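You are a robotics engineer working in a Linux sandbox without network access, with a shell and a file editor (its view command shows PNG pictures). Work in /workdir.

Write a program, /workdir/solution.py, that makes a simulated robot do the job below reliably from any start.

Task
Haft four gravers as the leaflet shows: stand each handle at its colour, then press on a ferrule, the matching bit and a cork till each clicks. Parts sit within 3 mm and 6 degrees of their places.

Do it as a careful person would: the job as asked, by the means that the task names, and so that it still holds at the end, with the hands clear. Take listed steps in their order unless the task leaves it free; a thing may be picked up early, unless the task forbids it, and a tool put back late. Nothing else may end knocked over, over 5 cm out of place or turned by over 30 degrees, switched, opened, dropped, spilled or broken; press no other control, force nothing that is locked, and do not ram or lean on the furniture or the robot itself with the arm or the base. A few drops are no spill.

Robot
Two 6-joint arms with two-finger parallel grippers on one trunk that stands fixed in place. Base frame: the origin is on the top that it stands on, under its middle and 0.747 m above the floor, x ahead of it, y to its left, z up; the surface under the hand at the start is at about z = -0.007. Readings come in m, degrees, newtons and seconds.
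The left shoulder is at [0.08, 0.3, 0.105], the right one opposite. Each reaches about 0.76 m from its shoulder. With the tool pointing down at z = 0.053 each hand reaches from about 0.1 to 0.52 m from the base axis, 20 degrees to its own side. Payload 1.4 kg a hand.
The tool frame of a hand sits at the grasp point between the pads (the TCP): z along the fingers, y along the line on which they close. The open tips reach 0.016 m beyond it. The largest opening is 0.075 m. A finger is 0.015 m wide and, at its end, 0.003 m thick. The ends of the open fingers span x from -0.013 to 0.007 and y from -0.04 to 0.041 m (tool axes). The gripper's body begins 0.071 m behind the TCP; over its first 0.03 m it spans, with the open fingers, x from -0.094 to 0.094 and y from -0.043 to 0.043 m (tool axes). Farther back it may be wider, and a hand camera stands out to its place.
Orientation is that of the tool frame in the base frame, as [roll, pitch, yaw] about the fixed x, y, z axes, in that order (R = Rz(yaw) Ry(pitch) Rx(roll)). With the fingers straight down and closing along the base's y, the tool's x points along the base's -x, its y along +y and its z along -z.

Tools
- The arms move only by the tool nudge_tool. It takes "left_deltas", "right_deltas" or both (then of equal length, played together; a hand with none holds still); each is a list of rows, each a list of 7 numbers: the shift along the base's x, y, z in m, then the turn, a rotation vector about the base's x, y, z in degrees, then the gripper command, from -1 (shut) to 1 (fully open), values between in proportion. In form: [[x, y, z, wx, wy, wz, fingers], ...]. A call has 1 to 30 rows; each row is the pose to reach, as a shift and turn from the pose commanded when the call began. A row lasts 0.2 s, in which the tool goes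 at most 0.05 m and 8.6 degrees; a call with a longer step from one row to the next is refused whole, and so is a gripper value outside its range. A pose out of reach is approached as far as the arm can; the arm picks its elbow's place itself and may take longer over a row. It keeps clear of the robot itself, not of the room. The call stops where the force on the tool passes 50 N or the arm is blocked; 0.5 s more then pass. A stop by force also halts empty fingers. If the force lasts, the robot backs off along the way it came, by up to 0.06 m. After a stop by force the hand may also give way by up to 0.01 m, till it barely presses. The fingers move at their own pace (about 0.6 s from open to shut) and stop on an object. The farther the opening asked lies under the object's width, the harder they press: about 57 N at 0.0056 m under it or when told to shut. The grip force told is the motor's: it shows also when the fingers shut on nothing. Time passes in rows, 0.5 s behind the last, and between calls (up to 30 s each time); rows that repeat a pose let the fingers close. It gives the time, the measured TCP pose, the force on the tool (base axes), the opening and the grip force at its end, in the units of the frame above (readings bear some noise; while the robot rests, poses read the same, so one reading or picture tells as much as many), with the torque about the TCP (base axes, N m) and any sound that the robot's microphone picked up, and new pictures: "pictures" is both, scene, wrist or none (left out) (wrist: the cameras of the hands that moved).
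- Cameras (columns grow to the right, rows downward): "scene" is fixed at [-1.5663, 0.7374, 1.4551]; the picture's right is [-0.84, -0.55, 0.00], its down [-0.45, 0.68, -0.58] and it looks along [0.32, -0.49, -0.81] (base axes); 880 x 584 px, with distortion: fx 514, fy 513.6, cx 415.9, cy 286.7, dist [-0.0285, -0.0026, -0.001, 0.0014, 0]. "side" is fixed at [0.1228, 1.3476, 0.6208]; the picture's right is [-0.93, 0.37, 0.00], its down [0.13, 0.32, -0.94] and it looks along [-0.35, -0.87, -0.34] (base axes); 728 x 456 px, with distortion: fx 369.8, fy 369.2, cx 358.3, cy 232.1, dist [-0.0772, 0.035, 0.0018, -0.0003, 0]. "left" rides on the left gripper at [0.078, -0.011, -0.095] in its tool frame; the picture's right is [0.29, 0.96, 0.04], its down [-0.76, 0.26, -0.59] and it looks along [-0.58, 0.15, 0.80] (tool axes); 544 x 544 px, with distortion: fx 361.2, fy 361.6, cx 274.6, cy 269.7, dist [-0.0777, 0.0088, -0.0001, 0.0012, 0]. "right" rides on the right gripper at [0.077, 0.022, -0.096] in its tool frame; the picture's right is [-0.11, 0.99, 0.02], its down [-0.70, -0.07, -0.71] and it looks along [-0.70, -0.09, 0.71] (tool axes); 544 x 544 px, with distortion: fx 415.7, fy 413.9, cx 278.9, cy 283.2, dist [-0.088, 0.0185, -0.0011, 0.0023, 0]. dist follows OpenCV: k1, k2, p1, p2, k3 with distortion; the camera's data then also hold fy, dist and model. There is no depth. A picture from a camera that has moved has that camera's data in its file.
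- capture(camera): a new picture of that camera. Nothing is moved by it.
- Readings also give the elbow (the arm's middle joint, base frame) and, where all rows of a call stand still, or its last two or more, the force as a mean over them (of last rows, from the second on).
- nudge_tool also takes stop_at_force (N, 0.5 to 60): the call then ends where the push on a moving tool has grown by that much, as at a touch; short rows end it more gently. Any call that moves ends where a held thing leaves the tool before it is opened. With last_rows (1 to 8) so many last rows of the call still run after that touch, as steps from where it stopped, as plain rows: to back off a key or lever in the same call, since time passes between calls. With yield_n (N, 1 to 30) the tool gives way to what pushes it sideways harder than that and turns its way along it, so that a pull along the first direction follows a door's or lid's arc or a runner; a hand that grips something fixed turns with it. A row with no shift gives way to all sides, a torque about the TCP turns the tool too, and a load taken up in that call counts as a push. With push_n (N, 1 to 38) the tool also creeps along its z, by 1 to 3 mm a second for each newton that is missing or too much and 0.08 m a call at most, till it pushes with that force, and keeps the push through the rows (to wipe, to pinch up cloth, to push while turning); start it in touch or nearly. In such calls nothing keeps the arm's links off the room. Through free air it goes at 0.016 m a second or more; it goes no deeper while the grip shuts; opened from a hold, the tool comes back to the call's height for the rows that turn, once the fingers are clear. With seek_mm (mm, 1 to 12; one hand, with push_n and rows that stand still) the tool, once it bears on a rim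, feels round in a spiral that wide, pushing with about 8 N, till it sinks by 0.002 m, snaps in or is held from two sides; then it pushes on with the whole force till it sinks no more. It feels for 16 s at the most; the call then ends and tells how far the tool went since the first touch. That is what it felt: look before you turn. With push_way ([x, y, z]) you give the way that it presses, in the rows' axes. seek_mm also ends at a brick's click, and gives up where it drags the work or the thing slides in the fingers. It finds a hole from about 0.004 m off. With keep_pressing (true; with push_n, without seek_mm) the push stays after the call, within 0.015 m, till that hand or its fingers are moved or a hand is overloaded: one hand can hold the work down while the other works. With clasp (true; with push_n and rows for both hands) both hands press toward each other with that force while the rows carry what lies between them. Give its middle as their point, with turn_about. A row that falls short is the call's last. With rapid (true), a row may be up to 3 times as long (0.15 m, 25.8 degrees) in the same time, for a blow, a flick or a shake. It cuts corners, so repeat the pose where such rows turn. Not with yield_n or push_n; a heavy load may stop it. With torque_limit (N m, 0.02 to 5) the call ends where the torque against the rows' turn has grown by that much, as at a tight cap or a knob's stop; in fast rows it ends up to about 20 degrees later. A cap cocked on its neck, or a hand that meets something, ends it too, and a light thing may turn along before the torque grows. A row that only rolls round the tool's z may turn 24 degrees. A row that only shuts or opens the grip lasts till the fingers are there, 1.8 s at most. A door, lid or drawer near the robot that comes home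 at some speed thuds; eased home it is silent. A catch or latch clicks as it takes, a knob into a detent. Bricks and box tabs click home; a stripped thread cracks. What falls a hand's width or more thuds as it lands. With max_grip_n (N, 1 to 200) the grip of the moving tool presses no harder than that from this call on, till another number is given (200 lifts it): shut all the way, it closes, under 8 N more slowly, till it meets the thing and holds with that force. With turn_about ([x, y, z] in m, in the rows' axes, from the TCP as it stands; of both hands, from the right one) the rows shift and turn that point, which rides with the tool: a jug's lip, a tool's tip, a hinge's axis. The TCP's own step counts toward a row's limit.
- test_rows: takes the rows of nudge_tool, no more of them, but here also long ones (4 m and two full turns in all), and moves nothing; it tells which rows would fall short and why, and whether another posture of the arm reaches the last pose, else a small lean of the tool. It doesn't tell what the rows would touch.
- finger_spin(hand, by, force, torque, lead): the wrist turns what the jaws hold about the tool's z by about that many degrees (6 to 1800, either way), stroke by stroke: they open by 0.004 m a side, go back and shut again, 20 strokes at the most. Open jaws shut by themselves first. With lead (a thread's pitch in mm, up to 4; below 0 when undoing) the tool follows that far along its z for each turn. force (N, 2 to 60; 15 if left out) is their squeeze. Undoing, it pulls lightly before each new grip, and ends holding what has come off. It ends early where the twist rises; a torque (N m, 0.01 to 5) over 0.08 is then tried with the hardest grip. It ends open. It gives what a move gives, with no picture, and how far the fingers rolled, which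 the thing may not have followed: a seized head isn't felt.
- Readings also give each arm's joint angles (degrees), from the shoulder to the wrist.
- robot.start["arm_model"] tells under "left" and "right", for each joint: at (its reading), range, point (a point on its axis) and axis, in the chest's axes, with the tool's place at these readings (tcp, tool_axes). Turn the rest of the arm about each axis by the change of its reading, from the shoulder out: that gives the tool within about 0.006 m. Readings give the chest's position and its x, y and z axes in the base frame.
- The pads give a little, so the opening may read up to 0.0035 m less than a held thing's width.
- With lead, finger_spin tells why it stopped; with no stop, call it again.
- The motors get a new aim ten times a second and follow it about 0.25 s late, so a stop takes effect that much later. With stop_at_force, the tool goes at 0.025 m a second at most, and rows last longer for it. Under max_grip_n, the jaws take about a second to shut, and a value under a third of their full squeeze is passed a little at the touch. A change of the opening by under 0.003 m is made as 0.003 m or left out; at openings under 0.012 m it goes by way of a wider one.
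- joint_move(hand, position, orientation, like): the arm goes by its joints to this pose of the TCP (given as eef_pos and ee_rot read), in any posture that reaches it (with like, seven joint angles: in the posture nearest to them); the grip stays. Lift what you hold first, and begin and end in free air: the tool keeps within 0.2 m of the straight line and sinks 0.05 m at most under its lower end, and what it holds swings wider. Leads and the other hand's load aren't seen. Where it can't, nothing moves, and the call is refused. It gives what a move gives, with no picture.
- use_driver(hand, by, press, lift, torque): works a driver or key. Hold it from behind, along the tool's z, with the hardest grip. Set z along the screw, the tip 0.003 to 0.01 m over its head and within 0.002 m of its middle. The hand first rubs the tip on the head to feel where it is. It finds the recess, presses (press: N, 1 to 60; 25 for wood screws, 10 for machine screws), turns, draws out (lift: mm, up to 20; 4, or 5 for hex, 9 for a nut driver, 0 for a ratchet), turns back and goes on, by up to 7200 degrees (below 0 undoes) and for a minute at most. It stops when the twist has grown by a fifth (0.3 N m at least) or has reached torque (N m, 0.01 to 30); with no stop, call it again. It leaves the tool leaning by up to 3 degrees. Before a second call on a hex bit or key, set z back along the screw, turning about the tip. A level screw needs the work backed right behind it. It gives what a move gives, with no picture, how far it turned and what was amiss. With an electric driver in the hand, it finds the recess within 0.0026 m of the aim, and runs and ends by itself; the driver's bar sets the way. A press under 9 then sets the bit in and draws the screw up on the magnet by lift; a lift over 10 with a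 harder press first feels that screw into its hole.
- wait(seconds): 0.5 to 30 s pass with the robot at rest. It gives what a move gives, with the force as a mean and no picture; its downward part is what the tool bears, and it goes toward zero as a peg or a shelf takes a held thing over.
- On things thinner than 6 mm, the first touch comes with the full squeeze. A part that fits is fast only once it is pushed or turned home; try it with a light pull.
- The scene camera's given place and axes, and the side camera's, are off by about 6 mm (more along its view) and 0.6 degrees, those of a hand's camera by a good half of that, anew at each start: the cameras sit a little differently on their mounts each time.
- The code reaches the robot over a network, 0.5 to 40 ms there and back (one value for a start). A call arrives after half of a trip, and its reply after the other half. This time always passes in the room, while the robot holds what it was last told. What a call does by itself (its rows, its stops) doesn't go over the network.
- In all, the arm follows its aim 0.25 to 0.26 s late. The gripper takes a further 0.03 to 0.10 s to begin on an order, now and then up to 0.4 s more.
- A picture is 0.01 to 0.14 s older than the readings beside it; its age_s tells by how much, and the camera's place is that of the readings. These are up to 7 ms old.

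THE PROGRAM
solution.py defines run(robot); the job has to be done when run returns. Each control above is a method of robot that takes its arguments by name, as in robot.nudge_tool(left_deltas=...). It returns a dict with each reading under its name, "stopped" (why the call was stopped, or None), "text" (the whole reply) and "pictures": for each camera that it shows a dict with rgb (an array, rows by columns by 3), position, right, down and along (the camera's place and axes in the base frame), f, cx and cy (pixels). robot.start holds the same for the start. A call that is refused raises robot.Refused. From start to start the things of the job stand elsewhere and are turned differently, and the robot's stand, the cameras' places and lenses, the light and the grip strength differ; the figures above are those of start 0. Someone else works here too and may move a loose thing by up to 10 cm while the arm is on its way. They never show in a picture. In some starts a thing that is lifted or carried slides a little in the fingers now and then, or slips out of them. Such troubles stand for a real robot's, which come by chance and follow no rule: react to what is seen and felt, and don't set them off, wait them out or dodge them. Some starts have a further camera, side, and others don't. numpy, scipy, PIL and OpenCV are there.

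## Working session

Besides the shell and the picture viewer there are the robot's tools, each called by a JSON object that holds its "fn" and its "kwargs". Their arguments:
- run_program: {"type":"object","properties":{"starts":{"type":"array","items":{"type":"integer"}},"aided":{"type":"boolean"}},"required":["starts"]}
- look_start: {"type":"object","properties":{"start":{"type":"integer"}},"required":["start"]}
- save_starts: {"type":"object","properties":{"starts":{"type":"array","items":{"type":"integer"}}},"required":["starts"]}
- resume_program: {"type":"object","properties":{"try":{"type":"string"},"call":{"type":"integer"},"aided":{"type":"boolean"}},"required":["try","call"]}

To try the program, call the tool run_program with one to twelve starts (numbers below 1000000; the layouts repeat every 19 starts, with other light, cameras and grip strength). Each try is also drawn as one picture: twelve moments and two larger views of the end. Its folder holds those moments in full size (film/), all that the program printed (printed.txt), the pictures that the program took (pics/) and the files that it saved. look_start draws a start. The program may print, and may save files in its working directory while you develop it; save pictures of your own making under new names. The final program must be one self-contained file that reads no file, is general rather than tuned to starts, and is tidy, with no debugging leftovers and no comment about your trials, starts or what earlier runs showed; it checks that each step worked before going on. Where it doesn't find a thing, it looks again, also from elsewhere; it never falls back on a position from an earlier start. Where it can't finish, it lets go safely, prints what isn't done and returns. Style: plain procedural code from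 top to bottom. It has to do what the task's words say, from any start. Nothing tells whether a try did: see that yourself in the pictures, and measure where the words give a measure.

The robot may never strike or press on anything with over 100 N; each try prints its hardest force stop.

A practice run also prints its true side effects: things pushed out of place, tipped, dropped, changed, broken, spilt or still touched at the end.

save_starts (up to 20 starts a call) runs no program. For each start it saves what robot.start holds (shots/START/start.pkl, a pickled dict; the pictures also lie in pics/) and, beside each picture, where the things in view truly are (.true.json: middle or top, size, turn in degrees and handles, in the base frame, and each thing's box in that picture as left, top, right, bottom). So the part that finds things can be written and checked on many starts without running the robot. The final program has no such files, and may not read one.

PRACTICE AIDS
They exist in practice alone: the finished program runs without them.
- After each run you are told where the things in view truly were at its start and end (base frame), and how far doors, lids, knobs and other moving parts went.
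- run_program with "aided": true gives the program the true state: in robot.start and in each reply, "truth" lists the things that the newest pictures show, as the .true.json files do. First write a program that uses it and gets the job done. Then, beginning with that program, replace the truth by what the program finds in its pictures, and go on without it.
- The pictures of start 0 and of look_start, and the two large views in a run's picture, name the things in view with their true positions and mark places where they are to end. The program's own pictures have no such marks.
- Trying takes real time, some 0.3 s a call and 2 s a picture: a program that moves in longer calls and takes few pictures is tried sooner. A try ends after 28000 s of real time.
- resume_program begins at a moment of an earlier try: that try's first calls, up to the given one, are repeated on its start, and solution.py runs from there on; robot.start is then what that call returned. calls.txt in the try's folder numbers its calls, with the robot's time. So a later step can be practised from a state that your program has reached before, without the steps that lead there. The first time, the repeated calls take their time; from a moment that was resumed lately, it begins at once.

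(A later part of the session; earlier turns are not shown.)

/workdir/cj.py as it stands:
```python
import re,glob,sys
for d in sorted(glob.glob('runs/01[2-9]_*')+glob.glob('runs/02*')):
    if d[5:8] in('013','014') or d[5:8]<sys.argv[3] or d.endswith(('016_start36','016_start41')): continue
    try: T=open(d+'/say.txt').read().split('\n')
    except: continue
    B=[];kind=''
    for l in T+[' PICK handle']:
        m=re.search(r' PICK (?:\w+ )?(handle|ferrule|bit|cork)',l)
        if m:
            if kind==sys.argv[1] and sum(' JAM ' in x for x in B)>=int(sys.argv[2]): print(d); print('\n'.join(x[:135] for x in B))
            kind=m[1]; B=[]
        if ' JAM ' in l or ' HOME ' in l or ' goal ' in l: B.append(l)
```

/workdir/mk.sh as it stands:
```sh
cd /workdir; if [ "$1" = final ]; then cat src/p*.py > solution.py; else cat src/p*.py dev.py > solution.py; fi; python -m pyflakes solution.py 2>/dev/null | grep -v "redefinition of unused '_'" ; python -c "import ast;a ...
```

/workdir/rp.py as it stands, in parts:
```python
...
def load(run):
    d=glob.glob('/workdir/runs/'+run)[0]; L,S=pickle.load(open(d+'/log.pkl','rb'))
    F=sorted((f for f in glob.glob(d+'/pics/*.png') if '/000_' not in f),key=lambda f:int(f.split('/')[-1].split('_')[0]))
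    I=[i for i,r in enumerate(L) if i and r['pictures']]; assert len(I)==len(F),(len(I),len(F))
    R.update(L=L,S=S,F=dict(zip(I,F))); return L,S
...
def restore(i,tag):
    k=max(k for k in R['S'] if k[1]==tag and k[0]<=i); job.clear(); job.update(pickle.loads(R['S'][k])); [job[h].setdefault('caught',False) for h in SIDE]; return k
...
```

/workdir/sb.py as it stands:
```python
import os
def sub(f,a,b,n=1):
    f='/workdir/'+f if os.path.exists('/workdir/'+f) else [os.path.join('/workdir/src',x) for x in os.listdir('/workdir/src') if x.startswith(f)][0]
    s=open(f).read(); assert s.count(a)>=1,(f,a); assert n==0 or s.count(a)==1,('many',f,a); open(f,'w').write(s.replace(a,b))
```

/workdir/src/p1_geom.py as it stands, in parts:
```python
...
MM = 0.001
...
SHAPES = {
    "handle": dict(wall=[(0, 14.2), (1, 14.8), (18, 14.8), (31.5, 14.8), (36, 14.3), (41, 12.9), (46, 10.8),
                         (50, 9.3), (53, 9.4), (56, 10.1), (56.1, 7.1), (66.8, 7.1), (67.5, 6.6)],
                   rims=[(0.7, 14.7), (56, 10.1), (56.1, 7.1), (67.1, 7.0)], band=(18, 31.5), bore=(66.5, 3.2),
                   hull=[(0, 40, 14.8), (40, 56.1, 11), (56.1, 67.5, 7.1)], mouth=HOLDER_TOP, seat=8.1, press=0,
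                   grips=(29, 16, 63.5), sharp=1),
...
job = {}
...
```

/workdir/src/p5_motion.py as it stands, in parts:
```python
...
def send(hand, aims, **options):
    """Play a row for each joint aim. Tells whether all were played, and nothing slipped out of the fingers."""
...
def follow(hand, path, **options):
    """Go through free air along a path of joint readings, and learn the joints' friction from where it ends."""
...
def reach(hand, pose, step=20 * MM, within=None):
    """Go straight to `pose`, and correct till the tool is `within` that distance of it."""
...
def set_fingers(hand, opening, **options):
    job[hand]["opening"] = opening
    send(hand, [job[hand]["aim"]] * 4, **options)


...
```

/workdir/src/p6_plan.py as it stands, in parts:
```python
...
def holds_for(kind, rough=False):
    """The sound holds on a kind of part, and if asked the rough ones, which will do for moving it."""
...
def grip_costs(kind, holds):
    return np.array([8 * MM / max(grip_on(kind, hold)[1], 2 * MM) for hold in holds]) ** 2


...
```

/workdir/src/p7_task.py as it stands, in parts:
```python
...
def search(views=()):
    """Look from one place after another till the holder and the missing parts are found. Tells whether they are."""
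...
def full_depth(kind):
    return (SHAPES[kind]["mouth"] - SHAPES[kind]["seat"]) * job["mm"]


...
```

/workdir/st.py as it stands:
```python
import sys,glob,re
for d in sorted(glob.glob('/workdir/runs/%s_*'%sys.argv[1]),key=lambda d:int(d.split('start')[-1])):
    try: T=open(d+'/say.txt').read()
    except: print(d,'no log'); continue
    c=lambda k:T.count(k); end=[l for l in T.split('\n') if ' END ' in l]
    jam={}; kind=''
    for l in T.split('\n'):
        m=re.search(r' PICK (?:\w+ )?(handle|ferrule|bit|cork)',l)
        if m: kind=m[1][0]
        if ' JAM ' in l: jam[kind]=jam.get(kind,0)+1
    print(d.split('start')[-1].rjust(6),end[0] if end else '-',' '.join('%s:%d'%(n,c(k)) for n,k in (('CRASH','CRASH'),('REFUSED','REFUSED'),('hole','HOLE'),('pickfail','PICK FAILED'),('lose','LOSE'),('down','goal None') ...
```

```bash
cd /workdir && python - <<'E'
from sb import sub
sub('p1','import cv2\n','import re\n\nimport cv2\n')
sub('p1','''# Where to aim a part that has not gone in, along and across the camera's view.
AIM_OFFSETS = np.array([[0, 0], [0, 0], [0.7, 0], [-0.7, 0], [0, 0.5], [0, -0.5]]) * MM''','''# Where to aim a part that has not gone in: along and across the camera's view, in units of its leeway.
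AIM_OFFSETS = np.array([[0, 0], [0, 0], [1, 0], [-1, 0], [0, 0.7], [0, -0.7]])''')
sub('p1','''# "press" is the force it may need, "grips" are the heights at which it may be held, and "sharp" is
# how well its edges show.''','''# "leeway" is about how far off it still goes in, "press" the force it may need, "grips" are the
# heights at which it may be held, and "sharp" is how well its edges show.''')
sub('p1','''seat=8.1, press=0,
                   grips''','''seat=8.1,
                   leeway=1.5, press=0, grips''')
sub('p1','''wall=[(0, 9.3), (11, 9.3)], rims=[(0, 9.3), (11, 9.3), (11, 7.8)]''','''wall=[(0, 9.2), (11, 9.2)], rims=[(0, 9.15), (11, 9.2), (11, 7.85)]''')
sub('p1','seat=64.2, press=29','seat=64.2, leeway=0.7, press=29')
sub('p1','''wall=[(0, 2.7), (18, 2.7), (18.1, 5.7), (25.5, 5.7), (38.5, 5.7), (41, 5.7), (51, 4.4), (74.7, 4.2),
                      (74.8, 2.5), (85, 2.5), (92.8, 0.4)],
                rims=[(0, 2.6),''','''wall=[(0, 2.7), (18, 2.85), (18.1, 5.7), (25.5, 5.8), (41, 5.8), (51, 4.45), (74.7, 4.3),
                      (74.8, 2.55), (85, 2.6), (92.8, 0.5)],
                rims=[(0, 2.55),''')
sub('p1','''seat=57.6, press=25,
                grips''','''seat=57.6,
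                leeway=1.1, press=25, grips''')
sub('p1','''rims=[(0.25, 8), (23.2, 7.45)], band=None, bore=None,
                 hull=[(0, 23.2, 8.15)], mouth=150.4, seat=132.3, press=20,''','''rims=[(0.25, 8), (23.2, 7.45)], band=None, bore=None,
                 hull=[(0, 23.2, 8.15)], mouth=150.4, seat=132.3, leeway=2.2, press=20,''')
sub('p5','''        arm.update(joints=joints, aim=steps[first - 1 + len(rows)], width''','''        fell_short = re.search(r"out of reach.*?row (\\d+)", reply["text"])
        played = int(fell_short[1]) - 1 if fell_short else len(rows)
        arm.update(joints=joints, aim=steps[first - 1 + played], width''')
sub('p5','''        if slipped or reply["stopped"] or "out of reach" in reply["text"]:''','''        if slipped or reply["stopped"] or fell_short:''')
sub('p5','''    if not send(hand, aims + aims[-1:], **options):
        return False''','''    if not send(hand, aims + aims[-1:]):
        arm["aim"] = arm["joints"] + arm["bias"]
        return False''')
sub('p5','def follow(hand, path, **options):','def follow(hand, path):')
sub('p5','''def set_fingers(hand, opening, **options):
    job[hand]["opening"] = opening
    send(hand, [job[hand]["aim"]] * 4, **options)''','''def set_fingers(hand, opening):
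    job[hand]["opening"] = opening
    send(hand, [job[hand]["aim"]] * 4)''')
sub('p7','''    What bears on a rim is not forced. Gives the depth that was reached.''','''    What bears on a rim, or goes past the graver, is not forced. Gives the depth that was reached.''')
sub('p7','''        if job["clicks"] > clicks or depth < 2.5 * MM or job["reply"]["stopped"] or job[hand]["held"] is not held:
            break
    for share in (0.4, 0.1, 0) if force > 3 else (0,):''','''        borne = job[hand]["held"] is held and not job["reply"]["stopped"] and depth < most_depth + (3 + 0.8 * force) * MM
        if job["clicks"] > clicks or depth < 2.5 * MM or not borne:
            break
    for share in (0.4, 0.1, 0) if borne and force > 3 else (0,):''')
sub('p7','''    return arm["held"] and offset[2] < -5 * MM and np''','''    return arm["held"] and 5 * MM < -offset[2] < full_depth(kind) + 3 * MM and np''')
sub('p7','''AIM_OFFSETS * (1 + 0.5 * attempt):''','''AIM_OFFSETS * (1 + 0.5 * attempt) * SHAPES[kind]["leeway"] * MM:''')
sub('p7','''np.clip(depth + 0.5 * MM, -1.5 * MM''','''np.clip(depth + 0.25 * MM, -1.5 * MM''')
E
grep -n "set_fingers(\|follow(" src/*.py | grep "=" ; sh mk.sh; python - <<'E'
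from rp import *
L,S=load('016_start41'); restore(700,'look')
new={k:len(holds_for(k)) for k in SHAPES}; print(new, [np.round(np.mean(grip_costs(k,holds_for(k))),2) for k in SHAPES])
ns={}; exec(open('bak/src_g/p1_geom.py').read(),ns); SHAPES.update(ns['SHAPES']); print({k:len(holds_for(k)) for k in SHAPES},[np.round(np.mean(grip_costs(k,holds_for(k))),2) for k in SHAPES])
import re; print(re.search(r"out of reach.*?row (\d+)", L[783]["text"])[1])
E
```

```text
2031 solution.py
{'handle': 274, 'ferrule': 180, 'bit': 274, 'cork': 362} [np.float64(0.54), np.float64(1.11), np.float64(0.41), np.float64(0.43)]
{'handle': 274, 'ferrule': 180, 'bit': 274, 'cork': 362} [np.float64(0.54), np.float64(1.11), np.float64(0.42), np.float64(0.41)]
2
```

```bash
cd /workdir && rm -f /tmp/cork.pkl /tmp/bit.pkl /tmp/ferrule.pkl && sh mk.sh && grep -c leeway solution.py
```

```text
2031 solution.py
7
```

{"fn": "run_program", "kwargs": {"starts": [41,36,44,45,46,47,48,50,52,53,54,56]}}

```text
start 41: the program ran to its end; ended at 2032 s after 1234 calls; force stops 0; side effects: none; picture: runs/022_start41/film.png
truly, at the start (base frame, m): red banded handle middle [0.273, 0.117, 0.04], turned -87.0 degrees; blue banded handle middle [0.168, 0.111, 0.04], turned -87.0 degrees; green banded handle middle [0.355, 0.079, 0.04], turned 19.0 degrees; yellow banded handle middle [0.22, 0.114, 0.04], turned -87.0 degrees; red banded bit middle [0.242, -0.266, 0.055], turned -32.0 degrees; cork guard middle [0.334, 0.009, 0.018], turned -87.0 degrees; blue banded bit middle [0.347, -0.26, 0.055], turned -87.0 degrees; cork guard middle [0.272, 0.068, 0.015], turned 79.0 degrees; green banded bit middle [0.295, -0.263, 0.055], turned -35.0 degrees; yellow banded bit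 middle [0.167, -0.268, 0.053], turned 159.0 degrees; cork guard middle [0.364, -0.066, 0.015], turned -179.0 degrees; graver parts board middle [0.257, -0.074, 0.011], turned -87.0 degrees; iron hafting holder middle [0.257, -0.074, 0.019], turned -87.0 degrees; graver leaflet middle [0.532, -0.045, 0.128], turned -90.0 degrees; red bell box middle [0.363, 0.353, -0.225], turned -87.0 degrees; purple incense box middle [0.451, 0.308, -0.245], turned -87.0 degrees
truly, at the end (base frame, m): red banded handle middle [0.259, 0.005, 0.048], turned -103.0 degrees; blue banded handle middle [0.262, -0.047, 0.048], turned -68.0 degrees; green banded handle middle [0.266, -0.1, 0.048], turned 6.0 degrees; yellow banded handle middle [0.268, -0.152, 0.048], turned -99.0 degrees; red banded bit middle [0.259, 0.005, 0.11], turned 41.0 degrees; cork guard middle [0.268, -0.152, 0.15], turned -117.0 degrees; brass ferrule middle [0.268, -0.152, 0.075], turned -41.0 degrees; blue banded bit middle [0.262, -0.048, 0.11], turned -37.0 degrees; cork guard middle [0.266, -0.1, 0.15], turned 109.0 degrees; green banded bit middle [0.266, -0.1, 0.11], turned 13.0 degrees; cork guard middle [0.263, -0.048, 0.15], turned 157.0 degrees; brass ferrule middle [0.266, -0.1, 0.075], turned -40.0 degrees; yellow banded bit middle [0.268, -0.152, 0.11], turned -138.0 degrees; cork guard middle [0.259, 0.005, 0.15], turned -160.0 degrees; graver parts board middle [0.258, -0.074, 0.011], turned -87.0 degrees; iron hafting holder middle [0.259, -0.074, 0.019], turned -87.0 degrees
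All four gravers are hafted.

start 36: the program ran to its end; ended at 1051 s after 579 calls; force stops 0; side effects: none; picture: runs/022_start36/film.png
truly, at the start (base frame, m): red banded handle middle [0.331, 0.159, 0.036], turned 126.0 degrees; blue banded handle middle [0.208, 0.126, 0.036], turned -21.0 degrees; green banded handle middle [0.358, 0.212, 0.036], turned -80.0 degrees; yellow banded handle middle [0.254, 0.194, 0.036], turned -80.0 degrees; red banded bit middle [0.427, -0.165, 0.051], turned 69.0 degrees; cork guard middle [0.278, 0.15, 0.01], turned 149.0 degrees; brass ferrule middle [0.234, 0.022, 0.008], turned -80.0 degrees; blue banded bit middle [0.271, -0.193, 0.051], turned 120.0 degrees; cork guard middle [0.359, 0.275, -0.001], turned 141.0 degrees; green banded bit middle [0.364, -0.196, 0.048], turned -4.0 degrees; cork guard middle [0.454, -0.002, -0.001], turned -78.0 degrees; yellow banded bit middle [0.323, -0.184, 0.051], turned 153.0 degrees; cork guard middle [0.466, -0.114, -0.001], turned 17.0 degrees; graver leaflet middle [0.616, -0.075, 0.123], turned -80.0 degrees; iron hafting holder middle [0.315, 0.01, 0.015], turned -80.0 degrees; graver parts board middle [0.315, 0.01, 0.007], turned -80.0 degrees
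truly, at the end (base frame, m): red banded handle middle [0.306, 0.088, 0.043], turned 111.0 degrees; blue banded handle middle [0.315, 0.037, 0.043], turned -51.0 degrees; green banded handle middle [0.324, -0.016, 0.043], turned -109.0 degrees; yellow banded handle middle [0.333, -0.068, 0.043], turned -108.0 degrees; red banded bit middle [0.306, 0.088, 0.106], turned 39.0 degrees; cork guard middle [0.315, 0.037, 0.146], turned -179.0 degrees; brass ferrule middle [0.315, 0.037, 0.071], turned -65.0 degrees; blue banded bit middle [0.315, 0.037, 0.106], turned 90.0 degrees; cork guard middle [0.333, -0.068, 0.146], turned 2.0 degrees; green banded bit middle [0.324, -0.016, 0.106], turned 56.0 degrees; cork guard middle [0.306, 0.088, 0.146], turned -166.0 degrees; yellow banded bit middle [0.333, -0.068, 0.106], turned -132.0 degrees; cork guard middle [0.324, -0.016, 0.146], turned -178.0 degrees; iron hafting holder middle [0.315, 0.009, 0.015], turned -80.0 degrees; graver parts board middle [0.315, 0.009, 0.007], turned -80.0 degrees; red bell box middle [0.367, 0.446, -0.23], turned -80.0 degrees
All four gravers are hafted.

start 44: the program ran to its end; ended at 1030 s after 586 calls; force stops 0; side effects: none; picture: runs/022_start44/film.png
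truly, at the start (base frame, m): red banded handle middle [0.288, 0.12, 0.039], turned -84.0 degrees; blue banded handle middle [0.253, 0.067, 0.039], turned 13.0 degrees; green banded handle middle [0.364, 0.091, 0.039], turned 159.0 degrees; yellow banded handle middle [0.19, 0.067, 0.039], turned -136.0 degrees; red banded bit middle [0.33, -0.261, 0.054], turned 107.0 degrees; cork guard middle [0.355, 0.014, 0.017], turned -84.0 degrees; blue banded bit middle [0.277, -0.267, 0.054], turned -98.0 degrees; cork guard middle [0.361, -0.038, 0.017], turned -84.0 degrees; green banded bit middle [0.382, -0.255, 0.054], turned 137.0 degrees; cork guard middle [0.424, -0.154, 0.002], turned -38.0 degrees; yellow banded bit middle [0.225, -0.272, 0.054], turned -128.0 degrees; graver leaflet middle [0.552, -0.088, 0.126], turned -82.0 degrees; graver parts board middle [0.283, -0.073, 0.009], turned -84.0 degrees; iron hafting holder middle [0.283, -0.073, 0.018], turned -84.0 degrees; red bell box middle [0.366, 0.358, -0.227], turned -84.0 degrees; purple incense box middle [0.456, 0.318, -0.246], turned -84.0 degrees
truly, at the end (base frame, m): red banded handle middle [0.279, 0.005, 0.046], turned -98.0 degrees; blue banded handle middle [0.285, -0.047, 0.046], turned -3.0 degrees; green banded handle middle [0.291, -0.1, 0.046], turned 129.0 degrees; yellow banded handle middle [0.296, -0.151, 0.046], turned -137.0 degrees; red banded bit middle [0.279, 0.005, 0.109], turned 62.0 degrees; cork guard middle [0.279, 0.005, 0.149], turned -83.0 degrees; brass ferrule middle [0.285, -0.047, 0.074], turned -69.0 degrees; blue banded bit middle [0.285, -0.047, 0.109], turned -84.0 degrees; cork guard middle [0.296, -0.151, 0.149], turned -158.0 degrees; brass ferrule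 middle [0.279, 0.005, 0.074], turned -69.0 degrees; green banded bit middle [0.291, -0.101, 0.109], turned -179.0 degrees; cork guard middle [0.285, -0.047, 0.149], turned 166.0 degrees; brass ferrule middle [0.291, -0.1, 0.074], turned -114.0 degrees; yellow banded bit middle [0.296, -0.151, 0.108], turned -82.0 degrees; cork guard middle [0.291, -0.102, 0.149], turned 145.0 degrees; graver parts board middle [0.283, -0.073, 0.009], turned -84.0 degrees
All four gravers are hafted.

start 45: the program ran to its end; ended at 1074 s after 575 calls; force stops 0; side effects: none; picture: runs/022_start45/film.png
truly, at the start (base frame, m): red banded handle middle [0.298, 0.14, 0.039], turned -76.0 degrees; blue banded handle middle [0.228, 0.083, 0.039], turned 9.0 degrees; green banded handle middle [0.349, 0.153, 0.039], turned -76.0 degrees; yellow banded handle middle [0.247, 0.127, 0.039], turned -76.0 degrees; red banded bit middle [0.342, -0.24, 0.054], turned -76.0 degrees; cork guard middle [0.378, 0.114, 0.013], turned 173.0 degrees; blue banded bit middle [0.443, -0.215, 0.054], turned -38.0 degrees; cork guard middle [0.332, 0.097, 0.013], turned -122.0 degrees; green banded bit middle [0.291, -0.253, 0.054], turned -137.0 degrees; cork guard middle [0.479, -0.177, 0.002], turned -155.0 degrees; yellow banded bit middle [0.392, -0.228, 0.054], turned 15.0 degrees; cork guard middle [0.471, -0.015, 0.002], turned 109.0 degrees; graver parts board middle [0.32, -0.05, 0.01], turned -76.0 degrees; iron hafting holder middle [0.32, -0.05, 0.018], turned -76.0 degrees; graver leaflet middle [0.594, 0.027, 0.127], turned -74.0 degrees; address label middle [0.218, 0.306, -0.189], turned -76.0 degrees
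truly, at the end (base frame, m): red banded handle middle [0.306, 0.028, 0.046], turned -119.0 degrees; blue banded handle middle [0.319, -0.023, 0.046], turned 40.0 degrees; green banded handle middle [0.332, -0.074, 0.046], turned -106.0 degrees; yellow banded handle middle [0.344, -0.124, 0.046], turned -90.0 degrees; brass ferrule middle [0.306, 0.028, 0.074], turned -67.0 degrees; red banded bit middle [0.306, 0.028, 0.108], turned -30.0 degrees; cork guard middle [0.344, -0.124, 0.148], turned -104.0 degrees; brass ferrule middle [0.332, -0.074, 0.074], turned -135.0 degrees; blue banded bit middle [0.318, -0.023, 0.108], turned -5.0 degrees; cork guard middle [0.332, -0.074, 0.148], turned 165.0 degrees; brass ferrule middle [0.344, -0.124, 0.074], turned -150.0 degrees; green banded bit middle [0.332, -0.074, 0.108], turned -122.0 degrees; cork guard middle [0.318, -0.023, 0.148], turned 166.0 degrees; yellow banded bit middle [0.344, -0.124, 0.108], turned 30.0 degrees; cork guard middle [0.306, 0.028, 0.148], turned -157.0 degrees; graver parts board middle [0.32, -0.05, 0.01], turned -76.0 degrees
truly, parts that move: brown carton back top flap turns from 90 (shut) to 0 (open) degrees: 0 at the start, 0 to 0 on the way, 0 at the end
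All four gravers are hafted.

start 46: the program ran to its end; ended at 958 s after 544 calls; force stops 0; side effects: none; picture: runs/022_start46/film.png
truly, at the start (base frame, m): red banded handle middle [0.356, 0.17, 0.042], turned -90.0 degrees; blue banded handle middle [0.2, 0.143, 0.031], turned -67.0 degrees; green banded handle middle [0.407, 0.17, 0.042], turned -90.0 degrees; yellow banded handle middle [0.305, 0.17, 0.042], turned -90.0 degrees; red banded bit middle [0.408, -0.201, 0.057], turned 35.0 degrees; cork guard middle [0.415, 0.132, 0.018], turned 98.0 degrees; cork guard middle [0.391, 0.1, 0.018], turned 178.0 degrees; green banded bit middle [0.357, -0.201, 0.057], turned -160.0 degrees; cork guard middle [0.458, -0.044, 0.006], turned 84.0 degrees; cork guard middle [0.471, -0.208, 0.006], turned 139.0 degrees; graver parts board middle [0.331, -0.016, 0.014], turned -90.0 degrees; iron hafting holder middle [0.331, -0.016, 0.022], turned -90.0 degrees; graver leaflet middle [0.612, 0.026, 0.131], turned -92.0 degrees; label feeder middle [0.346, 0.354, -0.222], turned -90.0 degrees; red bell box middle [0.46, 0.405, -0.222], turned -90.0 degrees; order board middle [0.415, 0.354, -0.265], turned -90.0 degrees
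truly, at the end (base frame, m): red banded handle middle [0.336, 0.061, 0.049], turned -118.0 degrees; blue banded handle middle [0.336, 0.01, 0.049], turned -112.0 degrees; green banded handle middle [0.336, -0.042, 0.049], turned -119.0 degrees; yellow banded handle middle [0.336, -0.092, 0.049], turned -121.0 degrees; red banded bit middle [0.336, 0.061, 0.11], turned -40.0 degrees; cork guard middle [0.336, -0.042, 0.149], turned 179.0 degrees; blue banded bit middle [0.336, 0.01, 0.11], turned -168.0 degrees; cork guard middle [0.336, 0.061, 0.149], turned -149.0 degrees; cork guard middle [0.336, -0.092, 0.149], turned -90.0 degrees; cork guard middle [0.336, 0.01, 0.149], turned -179.0 degrees; graver parts board middle [0.331, -0.016, 0.014], turned -90.0 degrees; iron hafting holder middle [0.331, -0.016, 0.022], turned -90.0 degrees; label feeder middle [0.346, 0.354, -0.222], turned -90.0 degrees; red bell box middle [0.46, 0.405, -0.222], turned -90.0 degrees
All four gravers are hafted.

start 47: the program ran to its end; ended at 1296 s after 656 calls; force stops 0; side effects: none; picture: runs/022_start47/film.png
truly, at the start (base frame, m): red banded handle middle [0.295, 0.251, 0.045], turned -86.0 degrees; green banded handle middle [0.349, 0.256, 0.045], turned -86.0 degrees; yellow banded handle middle [0.24, 0.247, 0.045], turned -86.0 degrees; red banded bit middle [0.193, -0.163, 0.058], turned -66.0 degrees; cork guard middle [0.37, 0.202, 0.018], turned 82.0 degrees; blue banded bit middle [0.27, -0.151, 0.061], turned -4.0 degrees; cork guard middle [0.332, 0.184, 0.018], turned -177.0 degrees; green banded bit middle [0.38, -0.142, 0.061], turned -54.0 degrees; cork guard middle [0.432, -0.034, 0.007], turned -15.0 degrees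; yellow banded bit middle [0.325, -0.147, 0.061], turned -86.0 degrees; cork guard middle [0.416, -0.217, 0.007], turned -133.0 degrees; iron hafting holder middle [0.283, 0.05, 0.023], turned -86.0 degrees; graver leaflet middle [0.57, 0.046, 0.131], turned -87.0 degrees; graver parts board middle [0.283, 0.05, 0.015], turned -86.0 degrees; label feeder middle [0.27, 0.42, -0.222], turned -86.0 degrees; red bell box middle [0.38, 0.479, -0.222], turned -86.0 degrees
truly, at the end (base frame, m): red banded handle middle [0.281, 0.133, 0.053], turned -116.0 degrees; blue banded handle middle [0.286, 0.078, 0.053], turned -122.0 degrees; green banded handle middle [0.29, 0.023, 0.053], turned -115.0 degrees; yellow banded handle middle [0.294, -0.031, 0.053], turned -149.0 degrees; brass ferrule middle [0.281, 0.133, 0.082], turned -52.0 degrees; red banded bit middle [0.281, 0.133, 0.118], turned 10.0 degrees; cork guard middle [0.286, 0.078, 0.16], turned -143.0 degrees; brass ferrule middle [0.294, -0.031, 0.082], turned -85.0 degrees; blue banded bit middle [0.286, 0.078, 0.118], turned 56.0 degrees; cork guard middle [0.281, 0.133, 0.16], turned -160.0 degrees; brass ferrule middle [0.286, 0.078, 0.082], turned -116.0 degrees; green banded bit middle [0.29, 0.023, 0.118], turned -9.0 degrees; cork guard middle [0.289, 0.023, 0.16], turned -177.0 degrees; brass ferrule middle [0.29, 0.023, 0.082], turned -70.0 degrees; yellow banded bit middle [0.294, -0.031, 0.118], turned -12.0 degrees; cork guard middle [0.294, -0.031, 0.16], turned -77.0 degrees
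All four gravers are hafted.

start 48: the program ran to its end; ended at 951 s after 508 calls; force stops 0; side effects: none; picture: runs/022_start48/film.png
truly, at the start (base frame, m): red banded handle middle [0.327, 0.147, 0.042], turned -92.0 degrees; blue banded handle middle [0.221, 0.151, 0.042], turned -92.0 degrees; green banded handle middle [0.372, 0.114, 0.042], turned 64.0 degrees; yellow banded handle middle [0.274, 0.149, 0.042], turned -92.0 degrees; red banded bit middle [0.26, -0.235, 0.057], turned -92.0 degrees; cork guard middle [0.274, -0.268, 0.017], turned -19.0 degrees; blue banded bit middle [0.313, -0.237, 0.057], turned 24.0 degrees; cork guard middle [0.309, 0.09, 0.017], turned 100.0 degrees; green banded bit middle [0.207, -0.233, 0.057], turned -92.0 degrees; cork guard middle [0.423, -0.148, 0.008], turned -18.0 degrees; yellow banded bit middle [0.365, -0.239, 0.057], turned -46.0 degrees; cork guard middle [0.395, -0.245, 0.017], turned 95.0 degrees; graver parts board middle [0.293, -0.044, 0.013], turned -92.0 degrees; iron hafting holder middle [0.293, -0.044, 0.021], turned -92.0 degrees; graver leaflet middle [0.574, -0.04, 0.13], turned -89.0 degrees; label feeder middle [0.323, 0.325, -0.224], turned -92.0 degrees
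truly, at the end (base frame, m): red banded handle middle [0.301, 0.034, 0.05], turned -108.0 degrees; blue banded handle middle [0.299, -0.019, 0.05], turned -166.0 degrees; green banded handle middle [0.297, -0.071, 0.05], turned 34.0 degrees; yellow banded handle middle [0.295, -0.124, 0.05], turned -121.0 degrees; brass ferrule middle [0.301, 0.034, 0.077], turned 176.0 degrees; red banded bit middle [0.301, 0.034, 0.112], turned -123.0 degrees; cork guard middle [0.297, -0.071, 0.153], turned 180.0 degrees; brass ferrule middle [0.299, -0.019, 0.077], turned -62.0 degrees; blue banded bit middle [0.299, -0.019, 0.112], turned 26.0 degrees; cork guard middle [0.295, -0.124, 0.153], turned -88.0 degrees; brass ferrule middle [0.297, -0.071, 0.077], turned -121.0 degrees; green banded bit middle [0.297, -0.071, 0.112], turned -47.0 degrees; cork guard middle [0.301, 0.035, 0.153], turned 112.0 degrees; brass ferrule middle [0.295, -0.124, 0.077], turned -106.0 degrees; yellow banded bit middle [0.295, -0.124, 0.112], turned -31.0 degrees; cork guard middle [0.299, -0.018, 0.153], turned -173.0 degrees
All four gravers are hafted.

start 50: the program ran to its end; ended at 1070 s after 614 calls; force stops 0; side effects: none; picture: runs/022_start50/film.png
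truly, at the start (base frame, m): red banded handle middle [0.366, 0.126, 0.04], turned -92.0 degrees; blue banded handle middle [0.19, 0.186, 0.028], turned -67.0 degrees; green banded handle middle [0.43, 0.041, 0.04], turned 127.0 degrees; yellow banded handle middle [0.312, 0.128, 0.04], turned -92.0 degrees; brass ferrule middle [0.256, 0.015, 0.011], turned -92.0 degrees; red banded bit middle [0.298, -0.263, 0.055], turned 113.0 degrees; cork guard middle [0.337, 0.074, 0.014], turned -67.0 degrees; blue banded bit middle [0.352, -0.265, 0.055], turned -40.0 degrees; cork guard middle [0.416, -0.045, 0.017], turned -92.0 degrees; brass ferrule middle [0.253, -0.093, 0.011], turned -92.0 degrees; green banded bit middle [0.405, -0.267, 0.055], turned -26.0 degrees; cork guard middle [0.484, -0.14, 0.002], turned -160.0 degrees; yellow banded bit middle [0.244, -0.261, 0.055], turned 137.0 degrees; cork guard middle [0.47, -0.101, 0.002], turned -174.0 degrees; graver parts board middle [0.332, -0.069, 0.01], turned -92.0 degrees; iron hafting holder middle [0.332, -0.069, 0.018], turned -92.0 degrees
truly, at the end (base frame, m): red banded handle middle [0.34, 0.012, 0.047], turned -108.0 degrees; blue banded handle middle [0.338, -0.041, 0.047], turned -99.0 degrees; green banded handle middle [0.335, -0.096, 0.047], turned 97.0 degrees; yellow banded handle middle [0.333, -0.149, 0.047], turned -109.0 degrees; red banded bit middle [0.34, 0.012, 0.111], turned 95.0 degrees; cork guard middle [0.34, 0.012, 0.152], turned 60.0 degrees; blue banded bit middle [0.338, -0.042, 0.111], turned 4.0 degrees; cork guard middle [0.333, -0.149, 0.153], turned -123.0 degrees; green banded bit middle [0.335, -0.096, 0.111], turned 5.0 degrees; cork guard middle [0.338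, -0.042, 0.152], turned 91.0 degrees; brass ferrule middle [0.333, -0.149, 0.076], turned -31.0 degrees; yellow banded bit middle [0.333, -0.149, 0.112], turned 167.0 degrees; cork guard middle [0.335, -0.095, 0.152], turned 153.0 degrees; graver parts board middle [0.332, -0.069, 0.01], turned -92.0 degrees; iron hafting holder middle [0.332, -0.069, 0.018], turned -92.0 degrees
All four gravers are hafted.

start 52: the program ran to its end; ended at 876 s after 512 calls; force stops 0; side effects: none; picture: runs/022_start52/film.png
truly, at the start (base frame, m): red banded handle middle [0.342, 0.121, 0.043], turned -88.0 degrees; blue banded handle middle [0.178, 0.112, 0.031], turned -88.0 degrees; green banded handle middle [0.393, 0.067, 0.043], turned -27.0 degrees; yellow banded handle middle [0.289, 0.119, 0.043], turned -88.0 degrees; red banded bit middle [0.247, -0.289, 0.055], turned 44.0 degrees; cork guard middle [0.402, 0.01, 0.021], turned -88.0 degrees; blue banded bit middle [0.305, -0.267, 0.058], turned -77.0 degrees; green banded bit middle [0.411, -0.262, 0.058], turned -142.0 degrees; cork guard middle [0.471, -0.213, 0.006], turned -119.0 degrees; yellow banded bit middle [0.358, -0.264, 0.058], turned -149.0 degrees; cork guard middle [0.436, -0.338, 0.006], turned 132.0 degrees; graver parts board middle [0.324, -0.073, 0.014], turned -88.0 degrees; iron hafting holder middle [0.324, -0.073, 0.022], turned -88.0 degrees; graver leaflet middle [0.599, -0.036, 0.13], turned -89.0 degrees; label feeder middle [0.324, 0.297, -0.223], turned -88.0 degrees; red tape gun middle [0.405, -0.424, -0.231], turned 19.0 degrees
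truly, at the end (base frame, m): red banded handle middle [0.325, 0.007, 0.051], turned -106.0 degrees; blue banded handle middle [0.327, -0.047, 0.051], turned -103.0 degrees; green banded handle middle [0.33, -0.099, 0.051], turned -41.0 degrees; yellow banded handle middle [0.331, -0.152, 0.051], turned -117.0 degrees; brass ferrule middle [0.327, -0.047, 0.078], turned -118.0 degrees; red banded bit middle [0.325, 0.007, 0.113], turned 104.0 degrees; cork guard middle [0.325, 0.007, 0.154], turned -88.0 degrees; brass ferrule middle [0.325, 0.007, 0.078], turned -58.0 degrees; blue banded bit middle [0.327, -0.046, 0.113], turned -31.0 degrees; brass ferrule middle [0.33, -0.099, 0.078], turned -132.0 degrees; green banded bit middle [0.33, -0.099, 0.113], turned -95.0 degrees; cork guard middle [0.327, -0.046, 0.154], turned -157.0 degrees; brass ferrule middle [0.331, -0.152, 0.078], turned -73.0 degrees; yellow banded bit middle [0.331, -0.152, 0.113], turned -120.0 degrees; cork guard middle [0.331, -0.152, 0.154], turned -104.0 degrees; graver parts board middle [0.324, -0.073, 0.014], turned -88.0 degrees
truly, parts that move: brown carton right bottom flap turns from 90 (shut) to 0 (open) degrees: -0 at the start, -0 to -0 on the way, -0 at the end
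All four gravers are hafted.

start 53: the program ran to its end; ended at 1016 s after 574 calls; force stops 0; side effects: none; picture: runs/022_start53/film.png
truly, at the start (base frame, m): red banded handle middle [0.393, 0.136, 0.041], turned 1.0 degrees; blue banded handle middle [0.142, 0.205, 0.029], turned 90.0 degrees; green banded handle middle [0.328, 0.142, 0.041], turned -123.0 degrees; yellow banded handle middle [0.254, 0.16, 0.041], turned -86.0 degrees; red banded bit middle [0.356, -0.185, 0.056], turned -1.0 degrees; cork guard middle [0.248, 0.114, 0.016], turned -124.0 degrees; blue banded bit middle [0.304, -0.19, 0.056], turned -111.0 degrees; cork guard middle [0.392, 0.033, 0.019], turned -85.0 degrees; green banded bit middle [0.253, -0.194, 0.056], turned 69.0 degrees; cork guard middle [0.409, -0.264, 0.004], turned -25.0 degrees; yellow banded bit middle [0.408, -0.181, 0.056], turned 146.0 degrees; cork guard middle [0.472, -0.034, 0.004], turned 135.0 degrees; graver leaflet middle [0.609, -0.071, 0.129], turned -82.0 degrees; graver parts board middle [0.315, 0.0, 0.012], turned -85.0 degrees; iron hafting holder middle [0.315, 0.0, 0.02], turned -85.0 degrees; label feeder middle [0.3, 0.37, -0.224], turned -85.0 degrees
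truly, at the end (base frame, m): red banded handle middle [0.313, 0.077, 0.048], turned -29.0 degrees; blue banded handle middle [0.318, 0.026, 0.048], turned 120.0 degrees; green banded handle middle [0.322, -0.026, 0.048], turned -138.0 degrees; yellow banded handle middle [0.326, -0.077, 0.048], turned -116.0 degrees; red banded bit middle [0.313, 0.077, 0.109], turned -46.0 degrees; cork guard middle [0.326, -0.076, 0.149], turned 151.0 degrees; brass ferrule middle [0.318, 0.026, 0.075], turned -57.0 degrees; blue banded bit middle [0.318, 0.026, 0.109], turned -112.0 degrees; cork guard middle [0.313, 0.077, 0.149], turned -99.0 degrees; brass ferrule middle [0.322, -0.026, 0.075], turned -56.0 degrees; green banded bit middle [0.322, -0.026, 0.109], turned 53.0 degrees; cork guard middle [0.318, 0.026, 0.149], turned 163.0 degrees; brass ferrule middle [0.326, -0.077, 0.075], turned -71.0 degrees; yellow banded bit middle [0.326, -0.077, 0.109], turned 161.0 degrees; cork guard middle [0.322, -0.026, 0.149], turned 144.0 degrees; label feeder middle [0.3, 0.37, -0.224], turned -85.0 degrees
All four gravers are hafted.

start 54: the program ran to its end; ended at 847 s after 492 calls; force stops 0; side effects: none; picture: runs/022_start54/film.png
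truly, at the start (base frame, m): red banded handle middle [0.37, 0.211, 0.037], turned -93.0 degrees; blue banded handle middle [0.318, 0.157, 0.037], turned -49.0 degrees; green banded handle middle [0.423, 0.209, 0.037], turned -93.0 degrees; yellow banded handle middle [0.273, 0.162, 0.037], turned 122.0 degrees; red banded bit middle [0.299, -0.173, 0.053], turned -93.0 degrees; cork guard middle [0.388, 0.169, 0.011], turned -26.0 degrees; blue banded bit middle [0.353, -0.176, 0.053], turned 65.0 degrees; cork guard middle [0.443, 0.159, 0.011], turned -69.0 degrees; green banded bit middle [0.406, -0.178, 0.053], turned 99.0 degrees; yellow banded bit middle [0.246, -0.171, 0.053], turned 43.0 degrees; cork guard middle [0.458, -0.17, 0.0], turned -112.0 degrees; iron hafting holder middle [0.335, 0.019, 0.016], turned -93.0 degrees; graver parts board middle [0.335, 0.019, 0.008], turned -93.0 degrees; graver leaflet middle [0.601, -0.014, 0.124], turned -90.0 degrees; label feeder middle [0.367, 0.388, -0.229], turned -93.0 degrees; teal lamp box middle [0.479, 0.333, -0.236], turned -93.0 degrees
truly, at the end (base frame, m): red banded handle middle [0.343, 0.098, 0.045], turned -108.0 degrees; blue banded handle middle [0.341, 0.045, 0.045], turned -93.0 degrees; green banded handle middle [0.339, -0.008, 0.045], turned -122.0 degrees; yellow banded handle middle [0.336, -0.062, 0.045], turned 108.0 degrees; brass ferrule middle [0.343, 0.098, 0.073], turned -48.0 degrees; red banded bit middle [0.343, 0.098, 0.108], turned -122.0 degrees; cork guard middle [0.341, 0.045, 0.148], turned 180.0 degrees; brass ferrule middle [0.341, 0.045, 0.073], turned -47.0 degrees; blue banded bit middle [0.341, 0.045, 0.108], turned 24.0 degrees; cork guard middle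 [0.343, 0.098, 0.149], turned 74.0 degrees; brass ferrule middle [0.339, -0.008, 0.073], turned -62.0 degrees; green banded bit middle [0.339, -0.008, 0.108], turned 159.0 degrees; cork guard middle [0.339, -0.008, 0.148], turned 58.0 degrees; yellow banded bit middle [0.336, -0.061, 0.108], turned 43.0 degrees; cork guard middle [0.336, -0.061, 0.149], turned -163.0 degrees; iron hafting holder middle [0.335, 0.019, 0.016], turned -93.0 degrees
All four gravers are hafted.

start 56: the program ran to its end; ended at 978 s after 541 calls; force stops 0; side effects: none; picture: runs/022_start56/film.png
truly, at the start (base frame, m): red banded handle middle [0.281, 0.217, 0.035], turned -76.0 degrees; blue banded handle middle [0.132, 0.147, 0.024], turned -110.0 degrees; green banded handle middle [0.22, 0.143, 0.035], turned 123.0 degrees; yellow banded handle middle [0.341, 0.193, 0.035], turned -23.0 degrees; brass ferrule middle [0.209, 0.085, 0.008], turned -76.0 degrees; red banded bit middle [0.27, -0.173, 0.05], turned -13.0 degrees; cork guard middle [0.311, 0.162, 0.01], turned 121.0 degrees; blue banded bit middle [0.321, -0.161, 0.05], turned 6.0 degrees; cork guard middle [0.372, 0.072, 0.014], turned -76.0 degrees; green banded bit middle [0.371, -0.149, 0.05], turned -96.0 degrees; cork guard middle [0.415, 0.063, -0.001], turned 23.0 degrees; brass ferrule middle [0.246, -0.065, 0.008], turned -76.0 degrees; yellow banded bit middle [0.421, -0.136, 0.05], turned -119.0 degrees; cork guard middle [0.416, -0.174, 0.01], turned 96.0 degrees; iron hafting holder middle [0.301, 0.028, 0.015], turned -76.0 degrees; graver parts board middle [0.301, 0.028, 0.007], turned -76.0 degrees
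truly, at the end (base frame, m): red banded handle middle [0.287, 0.104, 0.043], turned -92.0 degrees; blue banded handle middle [0.3, 0.054, 0.043], turned -141.0 degrees; green banded handle middle [0.312, 0.003, 0.043], turned 93.0 degrees; yellow banded handle middle [0.325, -0.047, 0.043], turned -53.0 degrees; brass ferrule middle [0.287, 0.104, 0.07], turned -61.0 degrees; red banded bit middle [0.287, 0.104, 0.104], turned -43.0 degrees; cork guard middle [0.312, 0.003, 0.144], turned 61.0 degrees; brass ferrule middle [0.3, 0.054, 0.07], turned -62.0 degrees; blue banded bit middle [0.3, 0.054, 0.104], turned -10.0 degrees; brass ferrule middle [0.312, 0.003, 0.07], turned -47.0 degrees; green banded bit middle [0.312, 0.003, 0.104], turned -67.0 degrees; cork guard middle [0.3, 0.054, 0.144], turned 126.0 degrees; brass ferrule middle [0.325, -0.047, 0.07], turned -62.0 degrees; yellow banded bit middle [0.325, -0.047, 0.104], turned -150.0 degrees; cork guard middle [0.325, -0.046, 0.144], turned -138.0 degrees; iron hafting holder middle [0.301, 0.028, 0.015], turned -76.0 degrees
All four gravers are hafted.
```

```bash
cd /workdir && ls && python st.py 022 | head -100
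```

```text
bak
base.py
cal0.pkl
cal1.pkl
cal10.pkl
cal13.pkl
cal4.pkl
cb.py
cc.py
cd.py
ce.py
cf.py
cg.py
ch.py
cj.py
d0.pkl
dev.py
e1.py
e2.py
e3.py
e4.py
e5.py
found0.pkl
found1.pkl
found10.pkl
found13.pkl
found4.pkl
g1.py
g2.py
g3.py
g4.py
g5.py
g6.py
g7.py
jm.py
js.py
kin.py
lay.py
layouts.txt
lib.py
m2.py
m3.py
m4.py
mk.sh
mont.py
o1.txt
o2.txt
pics
ps.py
r8.sh
rp.py
runs
sb.py
sh.sh
shots
solution.py
src
st.py
start0
t1.py
t10.py
t11.py
t12.py
t13.py
t14.py
t15.py
t2.py
t3.py
t4.py
t5.py
t6.py
t7.py
t8.py
t9.py
tb.py
v
vis0.py
    36 579 END 1050.7 [4, 4, 4, 4] cpu 126 hole:2 lose:1 thud:1 slip:1 stop:1 jam {'b': 2}
    41 1234 END 2032.1 [4, 4, 4, 4] cpu 196 hole:5 pickfail:1 lose:6 down:5 stop:3 jam {'h': 1, 'f': 7, 'b': 2, 'c': 13}
    44 586 END 1030.0 [4, 4, 4, 4] cpu 120 hole:1 pickfail:3 lose:1 down:1 jam {'f': 6}
    45 575 END 1074.3 [4, 4, 4, 4] cpu 141 hole:1 lose:1 down:1 jam {'h': 1, 'f': 1}
    46 544 END 958.4 [4, 4, 4, 4] cpu 94 hole:1 jam {'f': 2}
    47 656 END 1296.5 [4, 4, 4, 4] cpu 187 hole:4 pickfail:5 lose:5 down:2 thud:1 slip:2 stop:2 oor:4 jam {'f': 1, 'c': 1}
    48 508 END 950.7 [4, 4, 4, 4] cpu 121 hole:3 lose:1 down:1 jam {}
    50 614 END 1070.2 [4, 4, 4, 4] cpu 117 hole:2 lose:2 down:2 jam {'f': 5, 'b': 2}
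    52 512 END 876.2 [4, 4, 4, 4] cpu 88 hole:1 jam {'f': 1}
    53 574 END 1015.8 [4, 4, 4, 4] cpu 116 hole:1 jam {'f': 2}
    54 492 END 847.0 [4, 4, 4, 4] cpu 77  jam {'f': 1}
    56 541 END 978.0 [4, 4, 4, 4] cpu 123 hole:2 lose:1 down:1 early:1 jam {'f': 1}
```

```bash
cd /workdir && ls runs | tail -15; ls runs/022_start41 | head; wc -l runs/022_start41/say.txt; cat runs/022_start41/printed.txt | head -30; python cj.py c 2 022 | head -60
```

```text
019_start27
020_start51
021_start42
022_start36
022_start41
022_start44
022_start45
022_start46
022_start47
022_start48
022_start50
022_start52
022_start53
022_start54
022_start56
calls.txt
film
film.png
log.pkl
pics
printed.txt
say.txt
solution.py
1338 runs/022_start41/say.txt
All four gravers are hafted.
```

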